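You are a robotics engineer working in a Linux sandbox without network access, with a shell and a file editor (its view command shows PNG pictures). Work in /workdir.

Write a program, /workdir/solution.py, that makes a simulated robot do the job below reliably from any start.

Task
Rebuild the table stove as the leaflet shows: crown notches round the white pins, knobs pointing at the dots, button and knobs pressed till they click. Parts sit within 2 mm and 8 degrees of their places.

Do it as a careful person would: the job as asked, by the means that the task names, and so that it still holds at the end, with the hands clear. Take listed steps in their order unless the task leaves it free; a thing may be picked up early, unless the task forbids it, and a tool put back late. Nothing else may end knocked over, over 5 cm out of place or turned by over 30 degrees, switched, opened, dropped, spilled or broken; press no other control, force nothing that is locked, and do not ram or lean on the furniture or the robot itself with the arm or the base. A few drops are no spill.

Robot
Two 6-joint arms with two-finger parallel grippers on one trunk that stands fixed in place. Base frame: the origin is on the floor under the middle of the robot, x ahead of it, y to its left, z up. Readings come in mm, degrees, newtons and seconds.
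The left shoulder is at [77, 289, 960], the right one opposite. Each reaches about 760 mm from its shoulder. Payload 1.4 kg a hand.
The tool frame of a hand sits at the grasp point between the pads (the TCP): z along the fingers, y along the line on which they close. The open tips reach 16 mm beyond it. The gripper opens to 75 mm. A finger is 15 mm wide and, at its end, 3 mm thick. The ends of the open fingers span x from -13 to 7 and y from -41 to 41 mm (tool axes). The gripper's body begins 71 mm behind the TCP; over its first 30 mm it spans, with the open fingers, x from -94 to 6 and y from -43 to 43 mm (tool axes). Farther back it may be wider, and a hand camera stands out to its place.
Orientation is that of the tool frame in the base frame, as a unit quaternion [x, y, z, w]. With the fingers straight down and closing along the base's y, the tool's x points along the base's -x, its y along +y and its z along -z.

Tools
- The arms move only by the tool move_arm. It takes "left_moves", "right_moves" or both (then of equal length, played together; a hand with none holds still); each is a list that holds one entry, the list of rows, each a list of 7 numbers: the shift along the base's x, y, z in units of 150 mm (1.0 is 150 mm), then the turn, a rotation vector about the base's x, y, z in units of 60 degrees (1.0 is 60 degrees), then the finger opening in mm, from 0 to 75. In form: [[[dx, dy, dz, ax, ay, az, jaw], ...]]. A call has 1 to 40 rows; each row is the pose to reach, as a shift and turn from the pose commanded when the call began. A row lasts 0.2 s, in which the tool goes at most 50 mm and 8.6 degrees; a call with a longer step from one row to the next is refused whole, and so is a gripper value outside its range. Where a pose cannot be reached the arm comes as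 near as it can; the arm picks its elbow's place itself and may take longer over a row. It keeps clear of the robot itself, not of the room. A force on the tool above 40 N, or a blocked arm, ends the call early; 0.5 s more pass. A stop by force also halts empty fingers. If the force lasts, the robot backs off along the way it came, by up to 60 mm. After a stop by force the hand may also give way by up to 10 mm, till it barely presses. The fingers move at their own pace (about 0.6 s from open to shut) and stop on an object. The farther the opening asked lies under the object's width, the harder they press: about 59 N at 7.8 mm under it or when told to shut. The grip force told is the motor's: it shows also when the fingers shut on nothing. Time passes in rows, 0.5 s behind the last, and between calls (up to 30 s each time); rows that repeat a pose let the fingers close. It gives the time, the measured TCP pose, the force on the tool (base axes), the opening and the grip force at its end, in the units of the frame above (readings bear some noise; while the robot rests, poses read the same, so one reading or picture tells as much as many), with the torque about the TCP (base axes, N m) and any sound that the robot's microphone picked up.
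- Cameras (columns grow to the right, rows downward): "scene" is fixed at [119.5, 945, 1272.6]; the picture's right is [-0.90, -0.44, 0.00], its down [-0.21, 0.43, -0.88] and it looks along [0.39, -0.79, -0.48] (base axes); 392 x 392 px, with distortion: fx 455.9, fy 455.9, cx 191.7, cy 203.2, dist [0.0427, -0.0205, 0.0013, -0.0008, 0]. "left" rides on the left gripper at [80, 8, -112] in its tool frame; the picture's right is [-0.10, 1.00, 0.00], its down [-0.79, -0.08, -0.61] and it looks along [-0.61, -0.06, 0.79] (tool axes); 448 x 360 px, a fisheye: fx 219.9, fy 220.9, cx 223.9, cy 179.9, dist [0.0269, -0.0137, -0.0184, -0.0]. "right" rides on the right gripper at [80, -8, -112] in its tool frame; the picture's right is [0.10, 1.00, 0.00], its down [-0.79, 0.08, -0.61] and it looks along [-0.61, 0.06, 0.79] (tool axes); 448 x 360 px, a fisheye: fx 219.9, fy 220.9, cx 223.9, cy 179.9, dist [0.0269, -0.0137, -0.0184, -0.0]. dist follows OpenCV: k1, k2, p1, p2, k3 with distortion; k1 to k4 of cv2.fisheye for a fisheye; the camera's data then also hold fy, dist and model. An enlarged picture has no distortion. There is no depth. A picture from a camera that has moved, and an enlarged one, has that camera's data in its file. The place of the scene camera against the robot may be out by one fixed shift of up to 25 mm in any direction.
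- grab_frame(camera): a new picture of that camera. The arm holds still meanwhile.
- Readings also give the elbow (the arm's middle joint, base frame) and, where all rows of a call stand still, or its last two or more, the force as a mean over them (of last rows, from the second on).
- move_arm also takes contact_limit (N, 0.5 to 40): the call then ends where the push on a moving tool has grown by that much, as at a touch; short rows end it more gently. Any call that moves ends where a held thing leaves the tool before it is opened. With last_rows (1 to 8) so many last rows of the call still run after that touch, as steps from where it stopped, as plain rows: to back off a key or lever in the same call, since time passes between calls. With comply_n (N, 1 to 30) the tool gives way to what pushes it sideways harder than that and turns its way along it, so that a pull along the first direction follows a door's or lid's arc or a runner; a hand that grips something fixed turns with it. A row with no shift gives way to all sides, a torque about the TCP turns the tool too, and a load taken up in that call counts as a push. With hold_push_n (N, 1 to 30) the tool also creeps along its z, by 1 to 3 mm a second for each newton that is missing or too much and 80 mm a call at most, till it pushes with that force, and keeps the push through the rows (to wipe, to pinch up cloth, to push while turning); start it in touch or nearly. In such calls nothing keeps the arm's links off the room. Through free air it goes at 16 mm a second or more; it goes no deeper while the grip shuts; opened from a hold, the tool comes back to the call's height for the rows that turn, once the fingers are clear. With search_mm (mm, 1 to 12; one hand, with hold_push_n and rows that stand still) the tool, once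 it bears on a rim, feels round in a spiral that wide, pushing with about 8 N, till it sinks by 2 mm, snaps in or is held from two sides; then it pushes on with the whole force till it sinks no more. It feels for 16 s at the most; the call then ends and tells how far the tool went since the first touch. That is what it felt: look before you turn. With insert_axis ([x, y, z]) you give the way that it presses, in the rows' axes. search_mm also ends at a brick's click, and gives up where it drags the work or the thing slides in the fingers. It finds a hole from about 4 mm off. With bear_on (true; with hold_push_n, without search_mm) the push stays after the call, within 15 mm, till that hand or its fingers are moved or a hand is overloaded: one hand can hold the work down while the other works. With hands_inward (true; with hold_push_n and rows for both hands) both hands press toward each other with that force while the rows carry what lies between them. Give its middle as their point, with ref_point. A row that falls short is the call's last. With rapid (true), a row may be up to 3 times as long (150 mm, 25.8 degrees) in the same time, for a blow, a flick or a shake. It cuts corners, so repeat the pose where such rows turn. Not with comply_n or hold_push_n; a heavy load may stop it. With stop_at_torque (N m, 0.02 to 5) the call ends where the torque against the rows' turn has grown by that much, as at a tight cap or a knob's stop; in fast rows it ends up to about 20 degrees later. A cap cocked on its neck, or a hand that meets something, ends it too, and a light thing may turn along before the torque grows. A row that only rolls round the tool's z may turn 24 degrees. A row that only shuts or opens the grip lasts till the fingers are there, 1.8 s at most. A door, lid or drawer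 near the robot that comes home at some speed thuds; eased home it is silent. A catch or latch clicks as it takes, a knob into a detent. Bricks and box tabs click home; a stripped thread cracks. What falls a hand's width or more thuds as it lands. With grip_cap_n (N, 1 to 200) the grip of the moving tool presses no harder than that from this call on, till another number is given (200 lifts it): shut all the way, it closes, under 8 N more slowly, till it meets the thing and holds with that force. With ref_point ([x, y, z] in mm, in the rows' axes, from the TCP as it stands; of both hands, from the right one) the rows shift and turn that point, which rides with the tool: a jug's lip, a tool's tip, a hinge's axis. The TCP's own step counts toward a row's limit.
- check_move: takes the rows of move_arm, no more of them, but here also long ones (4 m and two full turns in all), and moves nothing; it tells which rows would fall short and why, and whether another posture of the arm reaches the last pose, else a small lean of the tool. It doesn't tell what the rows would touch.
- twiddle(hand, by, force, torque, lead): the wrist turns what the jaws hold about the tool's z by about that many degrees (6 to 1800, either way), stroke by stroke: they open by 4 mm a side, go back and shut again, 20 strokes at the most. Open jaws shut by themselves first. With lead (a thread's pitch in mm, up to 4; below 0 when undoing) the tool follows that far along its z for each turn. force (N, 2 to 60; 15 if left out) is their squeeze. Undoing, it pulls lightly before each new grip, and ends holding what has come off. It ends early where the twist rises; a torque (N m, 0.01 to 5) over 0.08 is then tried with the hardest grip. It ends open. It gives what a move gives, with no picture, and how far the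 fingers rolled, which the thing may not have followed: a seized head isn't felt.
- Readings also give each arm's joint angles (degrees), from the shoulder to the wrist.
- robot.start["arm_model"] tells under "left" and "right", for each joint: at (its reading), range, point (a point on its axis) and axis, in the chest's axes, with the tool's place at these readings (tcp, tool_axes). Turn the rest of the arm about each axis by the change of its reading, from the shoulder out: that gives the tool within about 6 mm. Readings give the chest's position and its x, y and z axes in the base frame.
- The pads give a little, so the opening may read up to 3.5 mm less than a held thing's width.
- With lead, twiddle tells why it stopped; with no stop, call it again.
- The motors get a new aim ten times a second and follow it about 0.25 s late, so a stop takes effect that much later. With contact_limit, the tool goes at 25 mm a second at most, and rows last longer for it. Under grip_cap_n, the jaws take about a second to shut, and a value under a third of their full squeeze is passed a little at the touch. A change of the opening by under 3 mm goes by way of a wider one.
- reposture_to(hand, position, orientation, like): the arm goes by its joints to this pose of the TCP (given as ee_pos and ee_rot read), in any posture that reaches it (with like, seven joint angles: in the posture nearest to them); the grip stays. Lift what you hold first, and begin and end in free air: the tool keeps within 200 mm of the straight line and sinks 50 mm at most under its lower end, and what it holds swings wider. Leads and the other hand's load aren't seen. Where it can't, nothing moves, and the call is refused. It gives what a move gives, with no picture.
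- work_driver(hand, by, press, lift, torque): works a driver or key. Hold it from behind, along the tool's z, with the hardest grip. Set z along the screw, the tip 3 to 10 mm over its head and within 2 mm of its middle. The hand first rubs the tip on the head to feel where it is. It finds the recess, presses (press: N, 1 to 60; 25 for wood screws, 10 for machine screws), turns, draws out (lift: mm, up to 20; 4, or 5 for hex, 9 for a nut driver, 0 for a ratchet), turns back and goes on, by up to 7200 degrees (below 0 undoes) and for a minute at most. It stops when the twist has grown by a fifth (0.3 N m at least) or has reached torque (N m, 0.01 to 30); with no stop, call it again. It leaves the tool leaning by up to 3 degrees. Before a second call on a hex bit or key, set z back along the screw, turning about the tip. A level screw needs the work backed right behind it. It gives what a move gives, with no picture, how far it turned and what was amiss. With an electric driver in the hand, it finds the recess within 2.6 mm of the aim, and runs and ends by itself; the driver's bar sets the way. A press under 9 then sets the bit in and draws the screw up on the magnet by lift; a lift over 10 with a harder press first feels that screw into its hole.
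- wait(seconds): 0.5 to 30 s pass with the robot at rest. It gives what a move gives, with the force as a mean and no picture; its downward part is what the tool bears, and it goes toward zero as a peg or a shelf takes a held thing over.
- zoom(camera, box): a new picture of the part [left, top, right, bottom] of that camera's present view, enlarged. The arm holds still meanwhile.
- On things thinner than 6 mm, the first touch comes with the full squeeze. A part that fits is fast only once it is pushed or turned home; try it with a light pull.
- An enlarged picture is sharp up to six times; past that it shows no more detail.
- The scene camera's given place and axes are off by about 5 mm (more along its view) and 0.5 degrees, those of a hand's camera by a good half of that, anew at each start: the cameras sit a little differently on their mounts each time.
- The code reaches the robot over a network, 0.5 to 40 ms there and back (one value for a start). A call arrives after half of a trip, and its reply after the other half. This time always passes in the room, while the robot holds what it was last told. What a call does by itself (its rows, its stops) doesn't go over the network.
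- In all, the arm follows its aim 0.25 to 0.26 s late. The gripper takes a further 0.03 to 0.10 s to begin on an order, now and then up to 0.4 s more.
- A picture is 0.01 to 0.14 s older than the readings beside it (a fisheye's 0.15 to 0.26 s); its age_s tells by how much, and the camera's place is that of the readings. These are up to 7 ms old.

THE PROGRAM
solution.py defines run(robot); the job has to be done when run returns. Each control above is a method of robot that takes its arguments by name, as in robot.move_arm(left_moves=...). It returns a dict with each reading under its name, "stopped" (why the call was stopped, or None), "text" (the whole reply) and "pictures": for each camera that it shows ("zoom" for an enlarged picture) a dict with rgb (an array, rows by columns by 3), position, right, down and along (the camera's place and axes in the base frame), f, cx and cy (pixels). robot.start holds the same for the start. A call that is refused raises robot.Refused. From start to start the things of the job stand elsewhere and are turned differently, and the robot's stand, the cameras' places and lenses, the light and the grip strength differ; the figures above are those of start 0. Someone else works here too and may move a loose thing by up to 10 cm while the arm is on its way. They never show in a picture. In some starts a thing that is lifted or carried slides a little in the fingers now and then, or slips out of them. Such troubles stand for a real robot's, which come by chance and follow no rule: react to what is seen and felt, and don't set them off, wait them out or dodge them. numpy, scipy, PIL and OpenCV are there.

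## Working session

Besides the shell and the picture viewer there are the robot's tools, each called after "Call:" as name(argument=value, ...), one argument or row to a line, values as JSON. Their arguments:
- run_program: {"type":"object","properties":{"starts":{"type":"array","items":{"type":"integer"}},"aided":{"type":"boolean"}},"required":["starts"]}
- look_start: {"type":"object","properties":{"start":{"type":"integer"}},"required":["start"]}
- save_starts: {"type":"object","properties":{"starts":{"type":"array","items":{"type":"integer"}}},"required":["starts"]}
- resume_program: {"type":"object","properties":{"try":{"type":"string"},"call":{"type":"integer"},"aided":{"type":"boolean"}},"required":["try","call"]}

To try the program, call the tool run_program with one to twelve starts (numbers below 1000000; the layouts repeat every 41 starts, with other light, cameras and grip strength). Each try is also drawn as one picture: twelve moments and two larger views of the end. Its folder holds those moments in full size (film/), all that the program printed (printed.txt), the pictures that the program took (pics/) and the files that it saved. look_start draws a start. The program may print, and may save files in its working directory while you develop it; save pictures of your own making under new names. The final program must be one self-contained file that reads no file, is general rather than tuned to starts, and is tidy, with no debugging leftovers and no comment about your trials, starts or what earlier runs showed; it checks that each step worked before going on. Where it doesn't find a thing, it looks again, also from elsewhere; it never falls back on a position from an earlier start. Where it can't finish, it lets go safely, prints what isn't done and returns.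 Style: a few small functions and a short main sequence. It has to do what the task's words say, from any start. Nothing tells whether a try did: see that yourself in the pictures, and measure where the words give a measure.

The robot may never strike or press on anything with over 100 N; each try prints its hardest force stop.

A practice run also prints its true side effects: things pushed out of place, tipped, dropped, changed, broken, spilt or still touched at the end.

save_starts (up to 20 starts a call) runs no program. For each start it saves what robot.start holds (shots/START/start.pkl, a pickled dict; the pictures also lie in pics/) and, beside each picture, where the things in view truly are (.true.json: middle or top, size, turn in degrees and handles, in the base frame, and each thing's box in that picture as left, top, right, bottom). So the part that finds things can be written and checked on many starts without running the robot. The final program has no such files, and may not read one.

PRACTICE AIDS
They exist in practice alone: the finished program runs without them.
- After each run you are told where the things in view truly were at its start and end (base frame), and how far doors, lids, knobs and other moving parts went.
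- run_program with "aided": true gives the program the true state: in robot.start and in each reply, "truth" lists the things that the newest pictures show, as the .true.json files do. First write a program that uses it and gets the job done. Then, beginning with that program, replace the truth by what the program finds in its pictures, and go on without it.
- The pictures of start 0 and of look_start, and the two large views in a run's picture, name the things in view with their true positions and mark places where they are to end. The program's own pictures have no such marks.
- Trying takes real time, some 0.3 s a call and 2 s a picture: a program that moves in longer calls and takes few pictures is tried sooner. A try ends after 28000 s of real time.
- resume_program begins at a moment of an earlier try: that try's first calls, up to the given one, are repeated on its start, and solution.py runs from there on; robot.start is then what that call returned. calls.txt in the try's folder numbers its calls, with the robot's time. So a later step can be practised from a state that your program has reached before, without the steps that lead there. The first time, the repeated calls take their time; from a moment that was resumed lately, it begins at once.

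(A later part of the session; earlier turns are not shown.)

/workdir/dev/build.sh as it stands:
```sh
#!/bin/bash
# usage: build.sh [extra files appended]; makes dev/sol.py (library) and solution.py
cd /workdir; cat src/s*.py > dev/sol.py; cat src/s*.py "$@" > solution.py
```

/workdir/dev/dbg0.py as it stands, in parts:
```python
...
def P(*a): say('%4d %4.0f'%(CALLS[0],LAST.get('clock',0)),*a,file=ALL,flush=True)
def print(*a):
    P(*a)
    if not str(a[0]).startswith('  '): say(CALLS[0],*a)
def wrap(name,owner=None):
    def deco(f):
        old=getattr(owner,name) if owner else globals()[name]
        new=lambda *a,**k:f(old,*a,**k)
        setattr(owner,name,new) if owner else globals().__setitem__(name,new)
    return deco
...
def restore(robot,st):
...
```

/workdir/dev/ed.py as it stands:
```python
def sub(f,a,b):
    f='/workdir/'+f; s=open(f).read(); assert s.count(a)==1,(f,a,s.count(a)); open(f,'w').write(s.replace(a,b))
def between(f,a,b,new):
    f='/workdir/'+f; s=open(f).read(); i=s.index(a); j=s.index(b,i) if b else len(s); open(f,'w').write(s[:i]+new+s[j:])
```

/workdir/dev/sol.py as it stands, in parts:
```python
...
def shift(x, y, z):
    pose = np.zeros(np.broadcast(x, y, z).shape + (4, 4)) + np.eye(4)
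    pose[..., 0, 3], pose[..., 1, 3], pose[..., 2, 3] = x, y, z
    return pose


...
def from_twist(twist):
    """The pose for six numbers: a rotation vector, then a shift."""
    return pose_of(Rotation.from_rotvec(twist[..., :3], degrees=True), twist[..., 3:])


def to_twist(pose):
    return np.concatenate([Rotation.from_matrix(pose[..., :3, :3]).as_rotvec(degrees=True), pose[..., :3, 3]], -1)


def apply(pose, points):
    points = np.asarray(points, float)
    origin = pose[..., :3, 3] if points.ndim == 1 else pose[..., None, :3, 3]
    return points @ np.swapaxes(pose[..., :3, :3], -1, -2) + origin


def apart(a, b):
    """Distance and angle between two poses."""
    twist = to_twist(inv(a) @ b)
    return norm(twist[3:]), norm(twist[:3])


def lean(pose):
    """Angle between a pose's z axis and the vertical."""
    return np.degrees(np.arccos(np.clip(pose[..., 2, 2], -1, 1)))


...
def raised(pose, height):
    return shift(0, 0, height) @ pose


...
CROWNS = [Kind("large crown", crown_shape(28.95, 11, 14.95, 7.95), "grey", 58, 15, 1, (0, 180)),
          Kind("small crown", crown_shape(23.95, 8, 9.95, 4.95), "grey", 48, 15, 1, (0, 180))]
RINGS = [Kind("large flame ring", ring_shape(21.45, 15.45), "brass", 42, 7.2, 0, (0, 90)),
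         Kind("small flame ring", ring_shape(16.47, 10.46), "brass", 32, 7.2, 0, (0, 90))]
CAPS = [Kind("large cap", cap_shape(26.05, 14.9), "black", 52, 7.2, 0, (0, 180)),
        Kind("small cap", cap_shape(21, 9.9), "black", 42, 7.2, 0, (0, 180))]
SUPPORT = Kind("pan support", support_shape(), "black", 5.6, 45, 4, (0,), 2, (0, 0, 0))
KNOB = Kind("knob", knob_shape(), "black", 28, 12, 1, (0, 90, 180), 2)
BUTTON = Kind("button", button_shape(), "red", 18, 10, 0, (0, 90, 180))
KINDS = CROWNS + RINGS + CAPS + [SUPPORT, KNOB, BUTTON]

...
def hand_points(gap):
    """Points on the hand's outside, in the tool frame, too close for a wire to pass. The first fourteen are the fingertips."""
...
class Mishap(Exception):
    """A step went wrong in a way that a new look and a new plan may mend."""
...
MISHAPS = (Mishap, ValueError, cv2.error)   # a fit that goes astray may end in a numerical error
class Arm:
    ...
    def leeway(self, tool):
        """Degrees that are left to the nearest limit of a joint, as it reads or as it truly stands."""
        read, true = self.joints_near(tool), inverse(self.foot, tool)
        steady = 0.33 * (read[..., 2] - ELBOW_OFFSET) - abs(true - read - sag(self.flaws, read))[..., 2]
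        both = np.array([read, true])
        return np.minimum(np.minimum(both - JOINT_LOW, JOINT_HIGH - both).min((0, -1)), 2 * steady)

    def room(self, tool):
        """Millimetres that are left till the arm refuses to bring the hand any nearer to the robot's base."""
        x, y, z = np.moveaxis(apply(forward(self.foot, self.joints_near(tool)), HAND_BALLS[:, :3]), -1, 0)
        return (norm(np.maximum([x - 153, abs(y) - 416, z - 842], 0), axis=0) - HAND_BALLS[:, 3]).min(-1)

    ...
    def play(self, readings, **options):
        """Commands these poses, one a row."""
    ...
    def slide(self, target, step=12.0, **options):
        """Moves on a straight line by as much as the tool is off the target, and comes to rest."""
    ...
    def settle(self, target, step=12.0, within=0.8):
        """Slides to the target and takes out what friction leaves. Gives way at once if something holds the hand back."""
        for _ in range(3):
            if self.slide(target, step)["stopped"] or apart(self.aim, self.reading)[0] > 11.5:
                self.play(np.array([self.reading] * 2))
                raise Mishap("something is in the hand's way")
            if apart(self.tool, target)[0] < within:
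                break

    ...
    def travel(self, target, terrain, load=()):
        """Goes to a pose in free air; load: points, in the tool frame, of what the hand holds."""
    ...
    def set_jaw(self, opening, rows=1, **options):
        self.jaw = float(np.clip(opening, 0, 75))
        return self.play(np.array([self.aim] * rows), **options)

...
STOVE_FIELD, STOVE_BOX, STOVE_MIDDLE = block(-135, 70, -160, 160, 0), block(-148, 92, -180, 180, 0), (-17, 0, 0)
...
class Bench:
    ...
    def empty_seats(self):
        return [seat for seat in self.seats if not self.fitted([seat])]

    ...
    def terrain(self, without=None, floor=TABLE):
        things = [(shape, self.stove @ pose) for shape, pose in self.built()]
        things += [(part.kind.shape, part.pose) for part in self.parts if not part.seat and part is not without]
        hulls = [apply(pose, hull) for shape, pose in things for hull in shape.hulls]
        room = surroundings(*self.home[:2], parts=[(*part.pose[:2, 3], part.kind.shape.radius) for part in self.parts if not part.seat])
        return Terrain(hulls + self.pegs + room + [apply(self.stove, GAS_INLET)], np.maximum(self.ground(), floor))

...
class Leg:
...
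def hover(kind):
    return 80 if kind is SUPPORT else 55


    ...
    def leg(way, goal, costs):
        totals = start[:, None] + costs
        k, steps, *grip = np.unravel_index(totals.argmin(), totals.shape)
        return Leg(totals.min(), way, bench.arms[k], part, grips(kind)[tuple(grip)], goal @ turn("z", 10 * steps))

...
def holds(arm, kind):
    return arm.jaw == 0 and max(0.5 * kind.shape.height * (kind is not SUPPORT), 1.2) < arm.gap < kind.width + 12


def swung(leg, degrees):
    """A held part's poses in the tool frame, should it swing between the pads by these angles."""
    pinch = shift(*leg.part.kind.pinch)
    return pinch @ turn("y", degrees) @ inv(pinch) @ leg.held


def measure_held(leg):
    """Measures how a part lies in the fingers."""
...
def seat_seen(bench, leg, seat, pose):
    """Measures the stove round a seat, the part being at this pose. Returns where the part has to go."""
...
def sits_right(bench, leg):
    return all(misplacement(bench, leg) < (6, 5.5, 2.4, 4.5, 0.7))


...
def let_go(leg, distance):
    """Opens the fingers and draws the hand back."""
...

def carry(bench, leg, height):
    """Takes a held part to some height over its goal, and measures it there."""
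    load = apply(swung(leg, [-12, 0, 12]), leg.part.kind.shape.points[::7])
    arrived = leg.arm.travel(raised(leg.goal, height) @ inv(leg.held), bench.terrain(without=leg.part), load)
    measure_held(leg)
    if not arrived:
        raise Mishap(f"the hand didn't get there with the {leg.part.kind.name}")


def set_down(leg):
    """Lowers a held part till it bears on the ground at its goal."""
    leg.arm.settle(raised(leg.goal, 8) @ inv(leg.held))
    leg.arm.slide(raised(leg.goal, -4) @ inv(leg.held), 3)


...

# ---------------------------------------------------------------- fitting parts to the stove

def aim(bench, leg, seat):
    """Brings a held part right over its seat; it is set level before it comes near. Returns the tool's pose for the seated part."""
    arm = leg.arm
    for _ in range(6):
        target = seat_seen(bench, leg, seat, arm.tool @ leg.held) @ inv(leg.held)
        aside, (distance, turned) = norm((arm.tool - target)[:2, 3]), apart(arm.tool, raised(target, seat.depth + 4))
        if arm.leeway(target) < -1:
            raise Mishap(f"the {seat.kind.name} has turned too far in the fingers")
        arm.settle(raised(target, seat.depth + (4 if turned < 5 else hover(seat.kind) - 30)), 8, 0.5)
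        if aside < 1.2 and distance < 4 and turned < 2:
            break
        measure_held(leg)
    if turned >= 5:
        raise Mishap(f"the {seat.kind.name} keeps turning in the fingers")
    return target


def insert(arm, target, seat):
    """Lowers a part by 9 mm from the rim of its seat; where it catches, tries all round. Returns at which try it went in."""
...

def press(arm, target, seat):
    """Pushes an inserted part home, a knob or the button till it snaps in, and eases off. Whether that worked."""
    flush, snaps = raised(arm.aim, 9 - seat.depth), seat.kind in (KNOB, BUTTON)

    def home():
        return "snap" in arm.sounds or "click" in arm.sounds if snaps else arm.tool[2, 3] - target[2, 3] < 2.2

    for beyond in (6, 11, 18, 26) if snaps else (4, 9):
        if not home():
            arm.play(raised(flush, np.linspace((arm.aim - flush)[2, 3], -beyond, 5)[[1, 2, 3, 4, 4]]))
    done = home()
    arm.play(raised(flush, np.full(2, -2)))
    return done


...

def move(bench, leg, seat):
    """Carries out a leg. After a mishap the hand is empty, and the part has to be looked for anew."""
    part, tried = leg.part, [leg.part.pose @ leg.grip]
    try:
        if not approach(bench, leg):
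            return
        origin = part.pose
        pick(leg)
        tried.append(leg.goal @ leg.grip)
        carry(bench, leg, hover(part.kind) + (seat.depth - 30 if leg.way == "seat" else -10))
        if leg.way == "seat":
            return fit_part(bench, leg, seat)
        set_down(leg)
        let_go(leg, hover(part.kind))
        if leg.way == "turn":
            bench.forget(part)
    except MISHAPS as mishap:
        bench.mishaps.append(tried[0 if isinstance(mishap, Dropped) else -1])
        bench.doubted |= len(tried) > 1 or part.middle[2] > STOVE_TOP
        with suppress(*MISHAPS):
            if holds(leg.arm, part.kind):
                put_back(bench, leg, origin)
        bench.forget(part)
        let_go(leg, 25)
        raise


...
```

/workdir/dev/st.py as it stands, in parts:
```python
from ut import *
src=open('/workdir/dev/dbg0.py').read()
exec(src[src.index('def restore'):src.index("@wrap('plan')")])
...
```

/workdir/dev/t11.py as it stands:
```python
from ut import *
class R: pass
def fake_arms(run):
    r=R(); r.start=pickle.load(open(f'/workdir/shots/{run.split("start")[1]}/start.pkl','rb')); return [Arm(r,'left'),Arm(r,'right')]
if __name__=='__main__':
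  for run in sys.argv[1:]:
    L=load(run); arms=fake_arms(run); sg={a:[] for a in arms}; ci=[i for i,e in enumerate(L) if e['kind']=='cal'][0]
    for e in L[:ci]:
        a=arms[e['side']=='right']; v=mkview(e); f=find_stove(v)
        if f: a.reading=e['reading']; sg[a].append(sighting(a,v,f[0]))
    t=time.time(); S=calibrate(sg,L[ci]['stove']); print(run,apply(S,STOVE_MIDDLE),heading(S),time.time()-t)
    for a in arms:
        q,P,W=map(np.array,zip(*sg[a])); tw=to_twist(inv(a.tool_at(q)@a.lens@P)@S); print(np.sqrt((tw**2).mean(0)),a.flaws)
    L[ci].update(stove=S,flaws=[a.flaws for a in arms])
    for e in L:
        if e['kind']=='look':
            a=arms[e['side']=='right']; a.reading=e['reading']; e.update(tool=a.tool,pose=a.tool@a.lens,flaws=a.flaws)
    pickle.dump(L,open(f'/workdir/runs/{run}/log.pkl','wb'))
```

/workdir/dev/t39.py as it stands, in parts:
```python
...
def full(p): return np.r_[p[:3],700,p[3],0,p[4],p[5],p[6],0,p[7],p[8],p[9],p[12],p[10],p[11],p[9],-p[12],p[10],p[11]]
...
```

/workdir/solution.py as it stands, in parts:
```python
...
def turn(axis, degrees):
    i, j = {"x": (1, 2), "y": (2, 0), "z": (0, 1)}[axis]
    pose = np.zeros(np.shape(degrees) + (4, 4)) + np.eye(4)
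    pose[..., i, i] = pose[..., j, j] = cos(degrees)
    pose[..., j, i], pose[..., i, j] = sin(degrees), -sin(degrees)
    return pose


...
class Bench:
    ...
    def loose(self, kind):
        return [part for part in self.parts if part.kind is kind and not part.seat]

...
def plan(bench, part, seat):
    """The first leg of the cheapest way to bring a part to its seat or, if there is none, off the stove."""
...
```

```bash
cd /workdir && cat dev/ed.py; cat dev/dbg1.py; cat dev/dbg2.py | head -30; sed -n 1,40p dev/t17.py
```

```text
def sub(f,a,b):
    f='/workdir/'+f; s=open(f).read(); assert s.count(a)==1,(f,a,s.count(a)); open(f,'w').write(s.replace(a,b))
def between(f,a,b,new):
    f='/workdir/'+f; s=open(f).read(); i=s.index(a); j=s.index(b,i) if b else len(s); open(f,'w').write(s[:i]+new+s[j:])


# ---- development: probe the self-collision check, then flip parts on purpose
def flip(bench,part,leaning):
    kind=part.kind; terrain=bench.terrain(without=part); start=grip_costs(bench,kind,resting(bench,kind,part.pose),terrain,1); best=(NEVER,)
    for spot in free_spots(bench,CROWNS[0],terrain)[2:14:2]:
        if spot[2]>760: continue
        for az,h in product(range(0,360,45),(45,65)):
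            goal=shift(*spot+[0,0,h])@turn('z',az)@laid(kind,turn('y',leaning)); tot=h/3+start[:,None]+by_spin(grip_costs(bench,kind,goal,terrain,1))
            k,steps,*g=np.unravel_index(tot.argmin(),tot.shape)
            if tot.min()<best[0]: best=(tot.min(),Leg(tot.min(),'stop',bench.arms[k],part,grips(kind)[tuple(g)],goal@turn('z',10*steps)))
    if best[0]>=NEVER: return P('no flip for',kind.name)
    leg=best[1]; P('FLIP',kind.name,leaning,leg.goal[:3,3].round())
    if not approach(bench,leg) and not approach(bench,leg): return
    pick(leg); carry(bench,leg,40); leg.arm.settle(leg.goal@inv(leg.held)); let_go(leg,40); bench.forget(part); look_for_lost(bench)
@wrap('survey')
def _(old,bench):
    old(bench)
    for part,leaning in zip([p for k in (CROWNS[1],CAPS[0],CAPS[1],KNOB,BUTTON) for p in bench.loose(k)],(120,120,120,120,110,120)):
        try: flip(bench,part,leaning)
        except Mishap as m: P('flip failed',m)


@wrap('survey')
def _(old,bench):
    def dive(arm,T,z0,z1,tag):
        bench.use(arm); arm.jaw=40
        P0=shift(0,0,z0-T[2,3])@T; arm.travel(raised(P0,30),bench.terrain(floor=790)); arm.settle(P0)
        out=[]
        for z in np.arange(z0-4,z1-1,-4):
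            W=shift(0,0,z-T[2,3])@T; r=arm.play(np.array([raised(arm.aim,-4)]*3)); tw=to_twist(inv(W)@arm.tool)
            out.append('%.0f:%.0f,%.0f,%.0f/%.1f'%(arm.tool[2,3],*tw[3:],norm(tw[:3])))
            if 'reach' in r['text'] or r['stopped']: out.append(extra(r)[:60]); break
            if norm(tw[3:])>7: break
        say(tag,' '.join(out[-5:]),'F',arm.force.round()); arm.aim=arm.reading; arm.settle(raised(P0,30))
    L,R=bench.arms
    for x in (228,250): dive(L,shift(x,370,0)@FINGERS_DOWN,796,762,'plate %d'%x)
    for d in (22,34,46,58):
        dive(R,bench.stove@shift(-50,-180-d,0)@turn('z',90)@FINGERS_DOWN,min(824,836-0.9*d+12),770,'back %d'%d)
    for d in (7,13,20):
        dive(R,bench.stove@shift(-70,-180-20-d,0)@FINGERS_DOWN,824-d,770,'side %d'%d)
    raise Mishap('done')
# offline planning on the true layouts
from ut import *
from t13 import kind_of
from t11 import fake_arms
TR=pickle.load(open('truths.pkl','rb'))
def fake_bench(s):
    T=TR[s]; arms=fake_arms(f'start{s}'); st=[t for t in T if t['name']=='table stove'][0]
    for a in arms: a.flaws[0]=1e-6
    S=shift(*st['centre'][:2],STOVE_TOP)@turn('z',st['yaw']+90)@shift(17,0,0); b=Bench(arms,S,1)
    bb=[t for t in T if t['name']=='burner board'] or [dict(centre=[st['centre'][0]-25,st['centre'][1]-326],yaw=-90)]
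    sb=[t for t in T if t['name']=='support board'] or [dict(centre=[st['centre'][0]-15,st['centre'][1]+300],yaw=-90)]
    for t,x,y in ((bb[0],145,110),(sb[0],160,85)):
        P=shift(*t['centre'][:2],748)@turn('z',t['yaw']+90); b.boards.append(apply(P,block(-x,x,-y,y,0)))
        if x==145: b.pegs=[apply(P,circle(0,o,7.5,r)) for o,r in ((76,19),(-76,14))]
    G=Terrain(b.boards+b.pegs)
    for t in T:
        if any(w in t['name'] for w in('board','table','leaflet')): continue
        k=kind_of(t['name']); ds=np.arange(0,360,10.); P=shift(*t['centre'])@turn('z',ds)@turn('y',t['tilt'])@turn('z',t['yaw']+90-ds)@shift(*-k.shape.middle)
        pts=apply(P,k.shape.points); d=(G.heights[tuple(np.moveaxis(G.cells(pts),-1,0))]-pts[...,2]); P=P[np.clip(d,0,None).sum(1).argmin()]
        if t['tilt']>60 and s==27: P=shift(*t['centre'])@turn('z',90)@turn('y',90)@shift(*-k.shape.middle)
        b.parts.append(Part(k,P))
    return b
if __name__=='__main__':
  for s in map(int,sys.argv[1:]):
    b=fake_bench(s); out=[]; t=time.time()
    for seat in b.seats:
        txt=seat.kind.name.split()[-1][:4]+':'
        if not b.loose(seat.kind): continue
        for n in range(5):
            leg=min((plan(b,p,seat) for p in b.loose(seat.kind)),key=lambda l:l.cost)
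            if leg.cost>=NEVER: txt+='FAIL'; b.parts.remove(b.loose(seat.kind)[0]); break
            txt+='%s%d/%d'%(leg.arm.side[0].upper(),180-lean(leg.grip),leg.cost)+{'seat':'','stop':'>','turn':'~'}[leg.way]; leg.part.pose=leg.goal
            if leg.way=='seat': leg.part.seat=seat; break
        out.append(txt)
    print(s,' '.join(out),'%.0fs'%(time.time()-t),flush=True)
```

```bash
cd /workdir
cat > /tmp/e.py <<'E'
import sys; sys.path.insert(0,'/workdir/dev')
from ed import *
sub('src/s4_things.py','KINDS = CROWNS + RINGS + CAPS + [SUPPORT, KNOB, BUTTON]','CONTROLS = [KNOB, BUTTON]\nKINDS = CROWNS + RINGS + CAPS + [SUPPORT] + CONTROLS')
sub('src/s6_arm.py','''                self.play(np.array([self.reading] * 2))
''','''                self.play(self.aim @ from_twist(np.outer([0.3, 0.65, 1, 1], to_twist(inv(self.aim) @ self.reading))))
''')
f='src/s9b_act.py'
between(f,'def carry(bench, leg, height):','# ---------------------------------------------------------------- fitting parts to the stove','''def has_room(bench, leg):
    """Whether the hand can bring its part to the goal, the part having perhaps swung in the fingers."""
    tool = leg.goal @ inv(leg.held)
    depth = bench.terrain(without=leg.part).depth(apply(tool, hand_points(leg.arm.gap)[14:]), 2).max()
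    return leg.arm.leeway(tool) > -1 and (lean(leg.grip @ leg.held) < 6 or depth < 2)


def final_pose(bench, leg):
    """The tool's pose with its part on the goal. Where there is no room for that, the part is put there as it hangs."""
    if has_room(bench, leg):
        return leg.goal @ inv(leg.held)
    tool, points = leg.goal @ leg.grip, leg.part.kind.shape.points
    return raised(tool, max(apply(leg.goal, points)[:, 2].min() - apply(tool @ leg.held, points)[:, 2].min(), 0))


def carry(bench, leg, height):
    """Takes a held part to some height over its goal, and measures it there."""
    load = apply(swung(leg, [-12, 0, 12]), leg.part.kind.shape.points[::7])
    arrived = leg.arm.travel(raised(final_pose(bench, leg), height), bench.terrain(without=leg.part), load)
    measure_held(leg)
    if not arrived:
        raise Mishap(f"the hand didn't get there with the {leg.part.kind.name}")


def set_down(bench, leg):
    """Lowers a held part till it bears on the ground at its goal."""
    tool = final_pose(bench, leg)
    leg.arm.settle(raised(tool, 8))
    leg.arm.slide(raised(tool, -4), 3)


def put_back(bench, leg, origin):
    """Takes a part that is still held to where it came from."""
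    leg.goal = origin
    leg.arm.slide(raised(leg.arm.tool, 30))
    with suppress(*MISHAPS):
        carry(bench, leg, 45)
    if holds(leg.arm, leg.part.kind):
        set_down(bench, leg)


''')
sub(f,'        set_down(leg)\n        let_go','        set_down(bench, leg)\n        let_go')
sub(f,'''        target = seat_seen(bench, leg, seat, arm.tool @ leg.held) @ inv(leg.held)
        aside, (distance, turned) = norm((arm.tool - target)[:2, 3]), apart(arm.tool, raised(target, seat.depth + 4))
        if arm.leeway(target) < -1:
            raise Mishap(f"the {seat.kind.name} has turned too far in the fingers")
''','''        if not has_room(bench, leg):
            raise Mishap(f"the {seat.kind.name} has turned too far in the fingers")
        target = seat_seen(bench, leg, seat, arm.tool @ leg.held) @ inv(leg.held)
        aside, (distance, turned) = norm((arm.tool - target)[:2, 3]), apart(arm.tool, raised(target, seat.depth + 4))
''')
between(f,'def press(arm, target, seat):','def move(bench, leg, seat):','''def clicked(arm):
    """Whether a catch was heard to take, and not to come undone since."""
    return max(arm.sounds.rfind("snap"), arm.sounds.rfind("click")) > arm.sounds.rfind("pop")


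def press(arm, target, seat):
    """Pushes an inserted part home, a knob or the button till it clicks, and eases off. Whether that worked."""
    flush, clicks = raised(arm.aim, 9 - seat.depth), seat.kind in CONTROLS

    def home():
        return clicked(arm) if clicks else arm.tool[2, 3] - target[2, 3] < 2.2

    for beyond in (6, 11, 17) if clicks else (4, 9):
        if not home():
            arm.play(raised(flush, np.linspace((arm.aim - flush)[2, 3], -beyond, 5)[[1, 2, 3, 4, 4]]))
    done = home()
    arm.play(raised(flush, np.full(2, -4.5 if clicks else -2)))
    return done


def press_with_fingertips(leg, target):
    """Pushes a knob or the button that has popped loose under the fingers till it clicks again."""
    arm, part = leg.arm, leg.part
    touching = shift(*apply(part.pose, [0, 0, part.kind.shape.height]) - apply(target, [3, 0, 16])) @ target
    arm.set_jaw(0)
    arm.settle(raised(touching, 8))
    for _ in range(3):
        if not clicked(arm):
            arm.slide(raised(touching, -6), 3)
    arm.slide(raised(touching, 30))
    let_go(leg, 15)
    if not clicked(arm):
        raise Mishap(f"the {part.kind.name} doesn't click")


def fit_part(bench, leg, seat):
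    """Sets a held part into its seat and checks it there."""
    arm, part = leg.arm, leg.part
    for _ in range(2):
        target, arm.sounds = aim(bench, leg, seat), ""
        tries = insert(arm, target, seat)
        bench.doubted |= part.kind in CAPS and tries != 1
        if tries and press(arm, target, seat):
            break
        arm.slide(raised(target, seat.depth + 25))
        measure_held(leg)
    else:
        raise Mishap(f"the {part.kind.name} doesn't go in")
    pressed = arm.tool
    let_go(leg, hover(part.kind))
    if part.kind in CONTROLS and not clicked(arm):
        press_with_fingertips(leg, pressed)
    part.seat = seat
    bench.doubted |= not sits_right(bench, leg) or not bench.empty_seats()


''')
E
python /tmp/e.py; grep -n "KNOB, BUTTON" src/*; dev/build.sh dev/dbg0.py; python dev/lint.py dev/sol.py | grep -v "unused local"
```

```text
src/s4_things.py:90:CONTROLS = [KNOB, BUTTON]
unused globals ['run', 'stove_shape']
stored only set()
max line 141 lines 1892
```

```bash
cd /workdir && cat > dev/dbg3.py <<'E'


# ---- development: pull knobs loose on purpose; pretend once that a knob has swung
@wrap('press')
def _(old,arm,target,seat):
    r=old(arm,target,seat)
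    if r and seat.kind in CONTROLS:
        a=arm.aim
        for h in (5,6.5,8,10):
            if clicked(arm): arm.play(raised(a,np.full(2,h)))
        P('  PULLED',h,clicked(arm))
    return r
@wrap('press_with_fingertips')
def _(old,leg,target):
    P('  FINGERTIPS',leg.part.kind.name,'tilt %.0f'%(180-lean(target)))
    try: old(leg,target)
    finally: say('fingertips',leg.part.kind.name,repr(leg.arm.sounds))
FAKED=[]
@wrap('pick')
def _(old,leg):
    old(leg)
    if leg.part.kind is KNOB and not FAKED and leg.way=='seat':
        FAKED.append(leg); pinch=shift(*KNOB.pinch); leg.real=leg.grip
        leg.fake=max((leg.grip@pinch@turn('y',s)@inv(pinch) for s in (35,-35)),key=lambda g:lean(leg.part.pose@g)+3*min(leg.arm.leeway(leg.part.pose@g),5))
@wrap('put_back')
def _(old,bench,leg,origin):
    if leg in FAKED and leg is FAKED[0]: leg.grip=leg.fake
    old(bench,leg,origin)
@wrap('has_room')
def _(old,bench,leg):
    return False if FAKED and leg is FAKED[0] else old(bench,leg)
E
sed -i 's/if leg in FAKED and leg is FAKED\[0\]/if FAKED and leg is FAKED[0]/' dev/dbg3.py
cat > dev/t75.py <<'E'
import sys,pickle,os; sys.path.insert(0,'/workdir'); os.chdir('/tmp')
from solution import *
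L=pickle.load(open('/workdir/runs/029_start83/log.pkl','rb'))
st=[e for e in L if e['kind']=='state' and e['call']<=542][-1]; b=restore(None,st); seat=b.empty_seats()[0]
part=b.loose(KNOB)[0]; leg=plan(b,part,seat); leg.held=inv(leg.grip); leg.arm.gap=27; origin=part.pose; goal=leg.goal; h=leg.held
for s in range(-60,61,10):
    leg.held=h; leg.held=swung(leg,s); leg.goal=goal; a=has_room(b,leg); leg.goal=origin
    print(s,'lean %.0f'%(180-lean(goal@inv(leg.held))),a,has_room(b,leg),final_pose(b,leg)[:3,3].round(),file=sys.stderr) if 0 else say(s,'lean %.0f'%(180-lean(goal@inv(leg.held))),a,has_room(b,leg),final_pose(b,leg)[:3,3].round())
e=[e for e in L if e['kind']=='look'][175]; held=inv(e['tool'])@e['fits'][-1][1]; leg.held=held; leg.goal=goal; say(lean(leg.grip@held),has_room(b,leg)); leg.goal=origin; say(has_room(b,leg))
E
python dev/t75.py; dev/build.sh dev/dbg0.py dev/dbg3.py
```

```text
-60 lean 85 False False [ 270. -152.  778.]
-50 lean 75 False False [ 270. -152.  778.]
-40 lean 65 False False [ 270. -152.  778.]
-30 lean 55 False False [ 270. -152.  776.]
-20 lean 45 True False [ 270. -152.  774.]
-10 lean 35 True True [ 271. -151.  768.]
0 lean 25 True True [ 270. -152.  770.]
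10 lean 15 True True [ 269. -153.  771.]
20 lean 5 True True [ 267. -155.  772.]
30 lean 5 False True [ 266. -156.  773.]
40 lean 15 False False [ 270. -152.  778.]
50 lean 25 False False [ 270. -152.  778.]
60 lean 35 False False [ 270. -152.  778.]
56.107179457247796 True
False
```

```bash
cd /workdir && cat >> dev/t75.py <<'E'
M={m['call']:m for m in pickle.load(open('/workdir/runs/029_start83/moves.pkl','rb'))}
T=b.terrain(without=part)
for c in (582,585,589,591):
    tool=M[c]['tool']; pts=hand_points(27); w=apply(tool,pts); d=T.depth(w,2); k=np.argsort(-d)[:3]
    say(c,'lean',180-lean(tool).round(),'axes x',tool[:3,0].round(2),'z',tool[:3,2].round(2),[(pts[i].round(),w[i].round(),d[i].round()) for i in k],'room',leg.arm.room(tool).round(), 'wrist',apply(tool,[-44,0,-166]).round())
tool=goal@inv(held); w=apply(tool,pts); d=T.depth(w,2); k=np.argsort(-d)[:5]; say([(pts[i].round(),w[i].round(),d[i].round()) for i in k], leg.arm.leeway(tool),leg.arm.room(tool), tool[:3,3], tool[:3,2])
say(apply(b.stove,STOVE_BOX))
E
python dev/t75.py | tail -12
```

```text
60 lean 35 False False [ 270. -152.  778.]
56.107179457247796 True
False
582 lean 67.0 axes x [0.28 0.26 0.92] z [ 0.62  0.68 -0.38] [(array([-104.,    0., -240.]), array([144.,  72., 850.]), np.float64(0.0)), (array([-55.,  30., -42.]), array([303., 199., 818.]), np.float64(-16.0)), (array([-51.,  29., -38.]), array([305., 203., 820.]), np.float64(-18.0))] room 32.0 wrist [207. 138. 877.]
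585 lean 69.0 axes x [0.26 0.24 0.93] z [ 0.63  0.69 -0.36] [(array([-104.,    0., -240.]), array([141.,  73., 845.]), np.float64(5.0)), (array([-55.,  30., -42.]), array([301., 201., 819.]), np.float64(-17.0)), (array([-51.,  29., -38.]), array([304., 205., 821.]), np.float64(-19.0))] room 30.0 wrist [204. 139. 874.]
589 lean 68.0 axes x [-0.26 -0.26  0.93] z [-0.64 -0.67 -0.37] [(array([-104.,    0., -240.]), array([462.,  34., 809.]), np.float64(16.0)), (array([-103.,   50.,  -62.]), array([312., -51., 744.]), np.float64(4.0)), (array([-103.,   30.,  -62.]), array([326., -65., 744.]), np.float64(4.0))] room 75.0 wrist [399. -31. 837.]
591 lean 78.0 axes x [-0.13 -0.17  0.98] z [-0.68 -0.7  -0.21] [(array([-104.,    0., -240.]), array([459.,  32., 767.]), np.float64(58.0)), (array([-103.,  -50.,  -62.]), array([ 374., -128.,  730.]), np.float64(18.0)), (array([-103.,  -30.,  -62.]), array([ 360., -114.,  730.]), np.float64(18.0))] room 76.0 wrist [402. -30. 810.]
[(array([  89.,  -20., -104.]), array([155., 144., 970.]), np.float64(-120.0)), (array([  89.,    0., -104.]), array([154., 161., 979.]), np.float64(-129.0)), (array([ 104.,  -20., -124.]), array([133., 138., 980.]), np.float64(-130.0)), (array([  89.,   20., -104.]), array([154., 179., 988.]), np.float64(-138.0)), (array([ 104.,    0., -124.]), array([132., 155., 989.]), np.float64(-139.0))] 24.66758795391776 113.92934965907034 [279.2  190.76 930.93] [ 0.43  0.43 -0.8 ]
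[[310.83  -0.96 802.02]
 [550.68   7.6  802.02]
 [537.84 367.37 802.02]
 [297.99 358.81 802.02]]
```

```bash
cd /workdir && sed -i 's/hand_points(leg.arm.gap)\[14:\]), 2).max()/hand_points(leg.arm.gap)[14:]), 6).max()/' src/s9b_act.py && grep -n "depth = bench" src/s9b_act.py && dev/build.sh dev/dbg0.py dev/dbg3.py && python dev/t75.py | head -13
```

```text
233:    depth = bench.terrain(without=leg.part).depth(apply(tool, hand_points(leg.arm.gap)[14:]), 6).max()
-60 lean 85 False False [ 270. -152.  778.]
-50 lean 75 False False [ 270. -152.  778.]
-40 lean 65 False False [ 270. -152.  778.]
-30 lean 55 False False [ 270. -152.  776.]
-20 lean 45 True False [ 270. -152.  774.]
-10 lean 35 True True [ 271. -151.  768.]
0 lean 25 True True [ 270. -152.  770.]
10 lean 15 True True [ 269. -153.  771.]
20 lean 5 True True [ 267. -155.  772.]
30 lean 5 False True [ 266. -156.  773.]
40 lean 15 False False [ 270. -152.  778.]
50 lean 25 False False [ 270. -152.  778.]
60 lean 35 False False [ 270. -152.  778.]
```

Call:
run_program(
  starts=[83,150,135,112,59,24],
  aided=true,
)

```text
start 83: the program ran to its end; ended at 1306 s after 790 calls; force stops 0; side effects: none; picture: runs/030_start83/film.png
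truly, at the start (base frame, mm): table stove middle [436.0, 181.0, 784.0], turned -89.0 degrees; large burner crown middle [496.0, -59.0, 761.0], turned 26.0 degrees; large flame ring middle [439.0, -185.0, 753.0], turned -70.0 degrees; large stove cap middle [333.0, -170.0, 754.0], turned 45.0 degrees; stove pan support middle [542.0, 553.0, 771.0], turned -137.0 degrees; small burner crown middle [539.0, -289.0, 753.0], turned -58.0 degrees; small flame ring middle [460.0, -283.0, 745.0], turned 173.0 degrees; small stove cap middle [364.0, -314.0, 746.0], turned -167.0 degrees; stove pan support middle [333.0, 571.0, 771.0], turned 108.0 degrees; stove knob middle [341.0, -70.0, 758.0], turned -73.0 degrees; stove knob middle [268.0, -159.0, 758.0], turned 90.0 degrees; spark button middle [387.0, -274.0, 749.0], turned -8.0 degrees; burner board middle [410.0, -145.0, 747.0], turned -90.0 degrees; stove leaflet middle [687.0, 167.0, 873.0], turned -90.0 degrees; support board middle [424.0, 478.0, 744.0], turned -90.0 degrees
truly, at the end (base frame, mm): table stove middle [436.0, 181.0, 784.0], turned -89.0 degrees; large burner crown middle [451.0, 270.0, 817.0], turned -88.0 degrees; large flame ring middle [452.0, 270.0, 830.0], turned 177.0 degrees; large stove cap middle [452.0, 271.0, 836.0], turned 90.0 degrees; stove pan support middle [452.0, 270.0, 829.0], turned -179.0 degrees; small burner crown middle [456.0, 94.0, 817.0], turned -89.0 degrees; small flame ring middle [456.0, 94.0, 830.0], turned 61.0 degrees; small stove cap middle [456.0, 94.0, 836.0], turned -140.0 degrees; stove pan support middle [456.0, 93.0, 829.0], turned 1.0 degrees; stove knob middle [341.0, 91.0, 813.0], turned -88.0 degrees; stove knob middle [336.0, 267.0, 813.0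], turned -88.0 degrees; spark button middle [339.0, 179.0, 811.0], turned -70.0 degrees; support board middle [424.0, 478.0, 744.0], turned -90.0 degrees; burner board middle [410.0, -145.0, 747.0], turned -90.0 degrees
506 Trying again: the knob has turned too far in the fingers
fingertips knob ' snap pop'
582 Trying again: the knob doesn't click
fingertips knob ' snap pop snap'
fingertips button ' snap pop snap'
fingertips knob ' snap pop snap'
790 The stove is rebuilt.
790 END calls 790 pics 215 real 1828 cpu 213

start 150: the program ran to its end; ended at 1189 s after 718 calls; force stops 0; side effects: none; picture: runs/030_start150/film.png
truly, at the start (base frame, mm): table stove middle [429.0, 181.0, 784.0], turned -88.0 degrees; large burner crown middle [567.0, -80.0, 753.0], turned -99.0 degrees; large flame ring middle [452.0, -85.0, 753.0], turned 64.0 degrees; large stove cap middle [379.0, -147.0, 754.0], turned -106.0 degrees; stove pan support middle [595.0, 546.0, 771.0], turned 84.0 degrees; small burner crown middle [494.0, -327.0, 753.0], turned -102.0 degrees; small flame ring middle [284.0, -263.0, 751.0], turned -37.0 degrees; small stove cap middle [255.0, -156.0, 747.0], turned -63.0 degrees; stove pan support middle [290.0, 512.0, 771.0], turned 99.0 degrees; stove knob middle [390.0, -13.0, 754.0], turned -87.0 degrees; stove knob middle [336.0, -209.0, 758.0], turned 90.0 degrees; spark button middle [338.0, -326.0, 748.0], turned -41.0 degrees; burner board middle [410.0, -145.0, 747.0], turned -90.0 degrees
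truly, at the end (base frame, mm): table stove middle [429.0, 181.0, 784.0], turned -88.0 degrees; large burner crown middle [445.0, 270.0, 817.0], turned -87.0 degrees; large flame ring middle [445.0, 271.0, 830.0], turned 120.0 degrees; large stove cap middle [445.0, 271.0, 836.0], turned -52.0 degrees; stove pan support middle [445.0, 270.0, 829.0], turned 2.0 degrees; small burner crown middle [450.0, 94.0, 817.0], turned -87.0 degrees; small flame ring middle [451.0, 94.0, 830.0], turned 66.0 degrees; small stove cap middle [451.0, 94.0, 836.0], turned -28.0 degrees; stove pan support middle [451.0, 94.0, 829.0], turned 92.0 degrees; stove knob middle [330.0, 266.0, 813.0], turned -89.0 degrees; stove knob middle [335.0, 90.0, 813.0], turned -84.0 degrees; spark button middle [332.0, 178.0, 811.0], turned -127.0 degrees; support board middle [426.0, 500.0, 744.0], turned -85.0 degrees; burner board middle [410.0, -145.0, 747.0], turned -90.0 degrees
113 Trying again: the small crown is not where it lay
453 Trying again: the knob has turned too far in the fingers
fingertips knob ' snap pop snap'
fingertips button ' snap pop snap'
fingertips knob ' snap pop snap'
718 The stove is rebuilt.
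718 END calls 718 pics 209 real 1734 cpu 205

start 135: the program ran to its end; ended at 1327 s after 853 calls; force stops 0; side effects: none; picture: runs/030_start135/film.png
truly, at the start (base frame, mm): table stove middle [431.0, 132.0, 784.0], turned -93.0 degrees; large burner crown middle [510.0, -123.0, 761.0], turned 60.0 degrees; large flame ring middle [615.0, -190.0, 745.0], turned 66.0 degrees; large stove cap middle [250.0, -191.0, 747.0], turned 13.0 degrees; stove pan support middle [603.0, 468.0, 771.0], turned 150.0 degrees; small burner crown middle [494.0, -348.0, 753.0], turned 164.0 degrees; small flame ring middle [628.0, -355.0, 745.0], turned 117.0 degrees; small stove cap middle [249.0, -5.0, 746.0], turned -79.0 degrees; stove pan support middle [395.0, 494.0, 775.0], turned 107.0 degrees; stove knob middle [275.0, -88.0, 758.0], turned -74.0 degrees; stove knob middle [337.0, -218.0, 758.0], turned -58.0 degrees; spark button middle [279.0, -291.0, 756.0], turned -155.0 degrees; burner board middle [410.0, -195.0, 747.0], turned -90.0 degrees; stove leaflet middle [693.0, 88.0, 873.0], turned -93.0 degrees
truly, at the end (base frame, mm): table stove middle [431.0, 132.0, 784.0], turned -93.0 degrees; large burner crown middle [454.0, 219.0, 817.0], turned -93.0 degrees; large flame ring middle [454.0, 220.0, 830.0], turned -52.0 degrees; large stove cap middle [454.0, 221.0, 836.0], turned 179.0 degrees; stove pan support middle [445.0, 43.0, 829.0], turned 87.0 degrees; small burner crown middle [445.0, 44.0, 817.0], turned -94.0 degrees; small flame ring middle [446.0, 44.0, 830.0], turned 31.0 degrees; small stove cap middle [446.0, 45.0, 836.0], turned 116.0 degrees; stove pan support middle [454.0, 219.0, 829.0], turned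 87.0 degrees; stove knob middle [339.0, 225.0, 813.0], turned -93.0 degrees; stove knob middle [330.0, 49.0, 813.0], turned -93.0 degrees; spark button middle [335.0, 137.0, 811.0], turned 80.0 degrees; support board middle [430.0, 446.0, 744.0], turned -89.0 degrees; burner board middle [409.0, -196.0, 747.0], turned -90.0 degrees
114 Trying again: the large crown is not where it lay
604 Trying again: the knob has turned too far in the fingers
fingertips knob ' snap pop snap'
fingertips knob ' snap pop snap'
853 The stove is rebuilt.
853 END calls 853 pics 239 real 1964 cpu 212

start 112: the program ran to its end; ended at 1403 s after 820 calls; force stops 4, the hardest at 49 N; side effects: none; picture: runs/030_start112/film.png
truly, at the start (base frame, mm): table stove middle [509.0, 238.0, 784.0], turned 86.0 degrees; large burner crown middle [541.0, -25.0, 761.0], turned -30.0 degrees; large flame ring middle [552.0, -106.0, 753.0], turned -117.0 degrees; large stove cap middle [354.0, -183.0, 750.0], turned 119.0 degrees; stove pan support middle [658.0, 576.0, 771.0], turned 169.0 degrees; small burner crown middle [562.0, -183.0, 761.0], turned -53.0 degrees; small flame ring middle [326.0, -69.0, 745.0], turned -18.0 degrees; small stove cap middle [708.0, -80.0, 746.0], turned -132.0 degrees; stove pan support middle [469.0, 618.0, 771.0], turned 9.0 degrees; stove knob middle [464.0, 12.0, 758.0], turned -132.0 degrees; stove knob middle [462.0, -107.0, 758.0], turned -26.0 degrees; spark button middle [465.0, -164.0, 756.0], turned 173.0 degrees; burner board middle [510.0, -95.0, 747.0], turned -90.0 degrees
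truly, at the end (base frame, mm): table stove middle [509.0, 238.0, 784.0], turned 86.0 degrees; large burner crown middle [485.0, 150.0, 817.0], turned 86.0 degrees; large flame ring middle [485.0, 150.0, 830.0], turned 78.0 degrees; large stove cap middle [485.0, 149.0, 836.0], turned 158.0 degrees; stove pan support middle [485.0, 150.0, 829.0], turned -4.0 degrees; small burner crown middle [496.0, 326.0, 817.0], turned 86.0 degrees; small flame ring middle [496.0, 326.0, 830.0], turned 116.0 degrees; small stove cap middle [496.0, 325.0, 836.0], turned -159.0 degrees; stove pan support middle [497.0, 326.0, 829.0], turned -4.0 degrees; stove knob middle [611.0, 319.0, 813.0], turned 85.0 degrees; stove knob middle [600.0, 144.0, 813.0], turned 85.0 degrees; spark button middle [605.0, 232.0, 811.0], turned -48.0 degrees; support board middle [495.0, 545.0, 744.0], turned -87.0 degrees
537 Trying again: the knob has turned too far in the fingers
fingertips knob ' snap pop snap'
fingertips button ' snap pop snap'
fingertips knob ' snap pop snap'
820 The stove is rebuilt.
820 END calls 820 pics 221 real 1988 cpu 234

start 59: the program ran to its end; ended at 1133 s after 656 calls; force stops 0; side effects: st grate0 on the floor; picture: runs/030_start59/film.png
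truly, at the start (base frame, mm): table stove middle [522.0, 185.0, 784.0], turned 91.0 degrees; large burner crown middle [579.0, -88.0, 761.0], turned 110.0 degrees; large flame ring middle [390.0, -276.0, 749.0], turned -177.0 degrees; large stove cap middle [477.0, -73.0, 754.0], turned -120.0 degrees; stove pan support middle [604.0, 568.0, 771.0], turned 132.0 degrees; small burner crown middle [614.0, -321.0, 753.0], turned -111.0 degrees; small flame ring middle [583.0, -184.0, 753.0], turned 19.0 degrees; small stove cap middle [709.0, -77.0, 746.0], turned 143.0 degrees; stove pan support middle [398.0, 566.0, 771.0], turned 8.0 degrees; stove knob middle [391.0, -53.0, 758.0], turned -16.0 degrees; stove knob middle [324.0, -216.0, 750.0], turned -167.0 degrees; spark button middle [554.0, -286.0, 748.0], turned -67.0 degrees; burner board middle [510.0, -145.0, 747.0], turned -90.0 degrees
truly, at the end (base frame, mm): table stove middle [522.0, 185.0, 784.0], turned 91.0 degrees; large burner crown middle [506.0, 96.0, 817.0], turned 91.0 degrees; large flame ring middle [505.0, 96.0, 830.0], turned 102.0 degrees; large stove cap middle [505.0, 95.0, 836.0], turned -125.0 degrees; stove pan support middle [322.0, 678.0, 25.0], turned -162.0 degrees; small burner crown middle [503.0, 273.0, 817.0], turned 91.0 degrees; small flame ring middle [503.0, 274.0, 830.0], turned 60.0 degrees; small stove cap middle [503.0, 274.0, 836.0], turned 83.0 degrees; stove pan support middle [505.0, 96.0, 829.0], turned -90.0 degrees; stove knob middle [391.0, -53.0, 758.0], turned -16.0 degrees; stove knob middle [324.0, -216.0, 750.0], turned -167.0 degrees; spark button middle [554.0, -286.0, 748.0], turned -67.0 degrees; support board middle [491.0, 492.0, 744.0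], turned -90.0 degrees; burner board middle [510.0, -145.0, 747.0], turned -90.0 degrees
525 Trying again: the part slipped out of the fingers
656 Not done: pan support, knob, button, knob
656 END calls 656 pics 207 real 1528 cpu 173

start 24: the program ran to its end; ended at 1235 s after 724 calls; force stops 0; side effects: none; picture: runs/030_start24/film.png
truly, at the start (base frame, mm): table stove middle [578.0, 193.0, 784.0], turned -91.0 degrees; large flame ring middle [709.0, -147.0, 753.0], turned 73.0 degrees; large stove cap middle [396.0, -2.0, 746.0], turned -79.0 degrees; stove pan support middle [625.0, 533.0, 775.0], turned 160.0 degrees; small burner crown middle [730.0, -268.0, 753.0], turned -141.0 degrees; small flame ring middle [541.0, -196.0, 753.0], turned -49.0 degrees; small stove cap middle [535.0, -279.0, 746.0], turned -63.0 degrees; stove pan support middle [433.0, 494.0, 771.0], turned -76.0 degrees; stove knob middle [445.0, -153.0, 758.0], turned 2.0 degrees; stove knob middle [418.0, -197.0, 758.0], turned -167.0 degrees; spark button middle [426.0, -297.0, 748.0], turned -26.0 degrees
truly, at the end (base frame, mm): table stove middle [578.0, 193.0, 784.0], turned -91.0 degrees; large burner crown middle [597.0, 281.0, 817.0], turned -91.0 degrees; large flame ring middle [598.0, 281.0, 830.0], turned 109.0 degrees; large stove cap middle [598.0, 281.0, 836.0], turned -164.0 degrees; stove pan support middle [594.0, 105.0, 829.0], turned 89.0 degrees; small burner crown middle [594.0, 104.0, 817.0], turned -91.0 degrees; small flame ring middle [595.0, 104.0, 830.0], turned 142.0 degrees; small stove cap middle [595.0, 104.0, 836.0], turned -2.0 degrees; stove pan support middle [597.0, 281.0, 829.0], turned -90.0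 degrees; stove knob middle [479.0, 107.0, 813.0], turned -91.0 degrees; stove knob middle [482.0, 283.0, 813.0], turned -89.0 degrees; spark button middle [481.0, 195.0, 811.0], turned 45.0 degrees
489 Trying again: the knob has turned too far in the fingers
fingertips knob ' snap pop snap'
fingertips button ' snap pop snap'
fingertips knob ' snap pop snap'
724 The stove is rebuilt.
724 END calls 724 pics 194 real 1683 cpu 199
```

```bash
cd /workdir; awk '$1>=505 && $1<=545' runs/030_start59/all.txt | cut -c1-250; echo -----; grep -n "stops so far" runs/030_start112/all.txt | head -12 | cut -c1-260; echo ----; awk '$1>=562 && $1<=590' runs/030_start83/all.txt | cut -c1-200
```

```text
 507  857   gap 5.0 off [-0.1  0.2 -0.1 -0.5  0.4  0.4]
 509  861   v157 measure_held 0.52 [ 0.3  0.3 -0.1 -0.4 -0.   1.3]
 515  871 LEG seat pan support left cost 0.9 tilt 10 off 61 [401. 481. 747.] -> [501. 273. 802.]
 517  875   v159 measure_loose 0.58 [ 0.7  0.2  0.3 -0.1 -1.1 -0.4]
 522  886   gap 5.4 off [ 0.1  0.1 -0.4 -0.8  0.7  0.3]
 523  888   move raised the part slipped out of the fingers z 923.8 gap 0.0 heard: thud, thud | stopped in row 7 (left hand): the held thing left the tool; the commanded pose is now the measured one
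 525  891 Trying again: the part slipped out of the fingers
 525  891 REVIEW
 529  899 v161 [500. 315. 802.] nothing
 531  904 v162 [500. 315. 802.] nothing
 533  908 v163 [500. 315. 802.] nothing
 539  915 scan 3 views ['pan support']
 541  920   v168 misplacement 0.53 [ 0.2 -0.4 -0.3 -0.   0.4 -0.5]
 542  920   v169 stove 0.51 [ 0.4 -0.2 -0.1  0.   0.7  0.1]
 542  920   seated? pan support [0.04 0.04 0.21 0.08 0.67]
 544  924   v170 misplacement 0.80 [-0.2 -0.3 -0.  -1.1 -3.6 -0.6]
 545  924   v171 stove 0.68 [ 0.1  0.   0.1 -0.5 -2.5 -0.2]
 545  924   seated? small cap [0.06 0.   0.54 0.09 0.28]
-----
176: 530  946   move l {} [30.38  3.89] z 850.1 F [ 0.7 -0.3  3.6] stops so far: 1, the hardest at 42 N | stopped in row 12 (left hand): the force on the tool passed its limit at 42 N (the readings are from after the stop); the commanded pose is now the measur
177: 531  949   move l {} [26.02  3.03] z 847.8 F [0.6 0.  6.5] stops so far: 2, the hardest at 44 N | stopped in row 11 (left hand): the force on the tool passed its limit at 44 N (the readings are from after the stop); the commanded pose is now the measured 
178: 532  952   move l {} [26.44  3.21] z 848.3 F [ 1.5 -0.2  4.5] stops so far: 3, the hardest at 44 N | stopped in row 10 (left hand): the force on the tool passed its limit at 42 N (the readings are from after the stop); the commanded pose is now the measur
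180: 534  954   move l {} [63.65  4.64] z 847.4 F [ 1.5 -0.9  4.5] stops so far: 4, the hardest at 49 N | stopped in row 4 (left hand): the force on the tool passed its limit at 49 N (the readings are from after the stop); the commanded pose is now the measure
223: 631 1109   move l {} [6.52 1.85] z 823.8 F [-3.3  0.5  6.3] heard: snap | stops so far: 4, the hardest at 49 N
225: 635 1112   move l {} [5.31 1.78] z 826.7 F [-2.5  0.2  1.2] heard: pop | stops so far: 4, the hardest at 49 N
228: 640 1120   move l {} [6.28 1.99] z 836.6 F [-0.8 -0.1  9.6] heard: snap | stops so far: 4, the hardest at 49 N
248: 689 1204   move l {} [3.62 1.6 ] z 823.4 F [-4.9  2.6  3. ] heard: snap | stops so far: 4, the hardest at 49 N
250: 691 1206   move l {} [2.86 1.65] z 827.4 F [-1.6 -0.4 -0.3] heard: pop | stops so far: 4, the hardest at 49 N
253: 697 1214   move l {} [4.57 1.83] z 833.0 F [-2.1 -0.2  6.9] heard: snap | stops so far: 4, the hardest at 49 N
280: 779 1348   move l {} [5.84 1.61] z 825.4 F [-1.5  0.4  4.6] heard: snap | stops so far: 4, the hardest at 49 N
282: 781 1350   move l {} [4.9  1.61] z 827.8 F [-0.5  0.5  0. ] heard: pop | stops so far: 4, the hardest at 49 N
----
 562  979   insert 1 calls 1 [ 0.7 -0.7  2.7] F [-0.2  0.4 -0.2]
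 563  981   move l {} [4.12 0.29] z 826.4 F [-1.2 -0.4 10.3] heard: snap
 564  982   press True calls 2 [ 0.4  0.1 -0.9] F [-0.5 -1.2  9.4]
 568  985   move l {} [0.71 0.43] z 833.2 F [-0.7 -0.6 -0.8] heard: pop
 568  985   PULLED 10 False
 570  988   FINGERTIPS knob tilt 0
 582 1004 Trying again: the knob doesn't click
 582 1004 REVIEW
 586 1012 v178 [340.  90. 802.] knob 0.68 [341.  90. 802.] tilt 1; knob 0.67 [343.  89. 823.] tilt 179;
 588 1017   v179 misplacement 0.55 [-0.1  0.1  0.4  1.2  2.5 -0.3]
 589 1017   v180 stove 0.58 [-0.2 -0.   0.4  1.   2.3  0.6]
 589 1017   seated? pan support [0.03 0.01 0.15 0.17 0.65]
```

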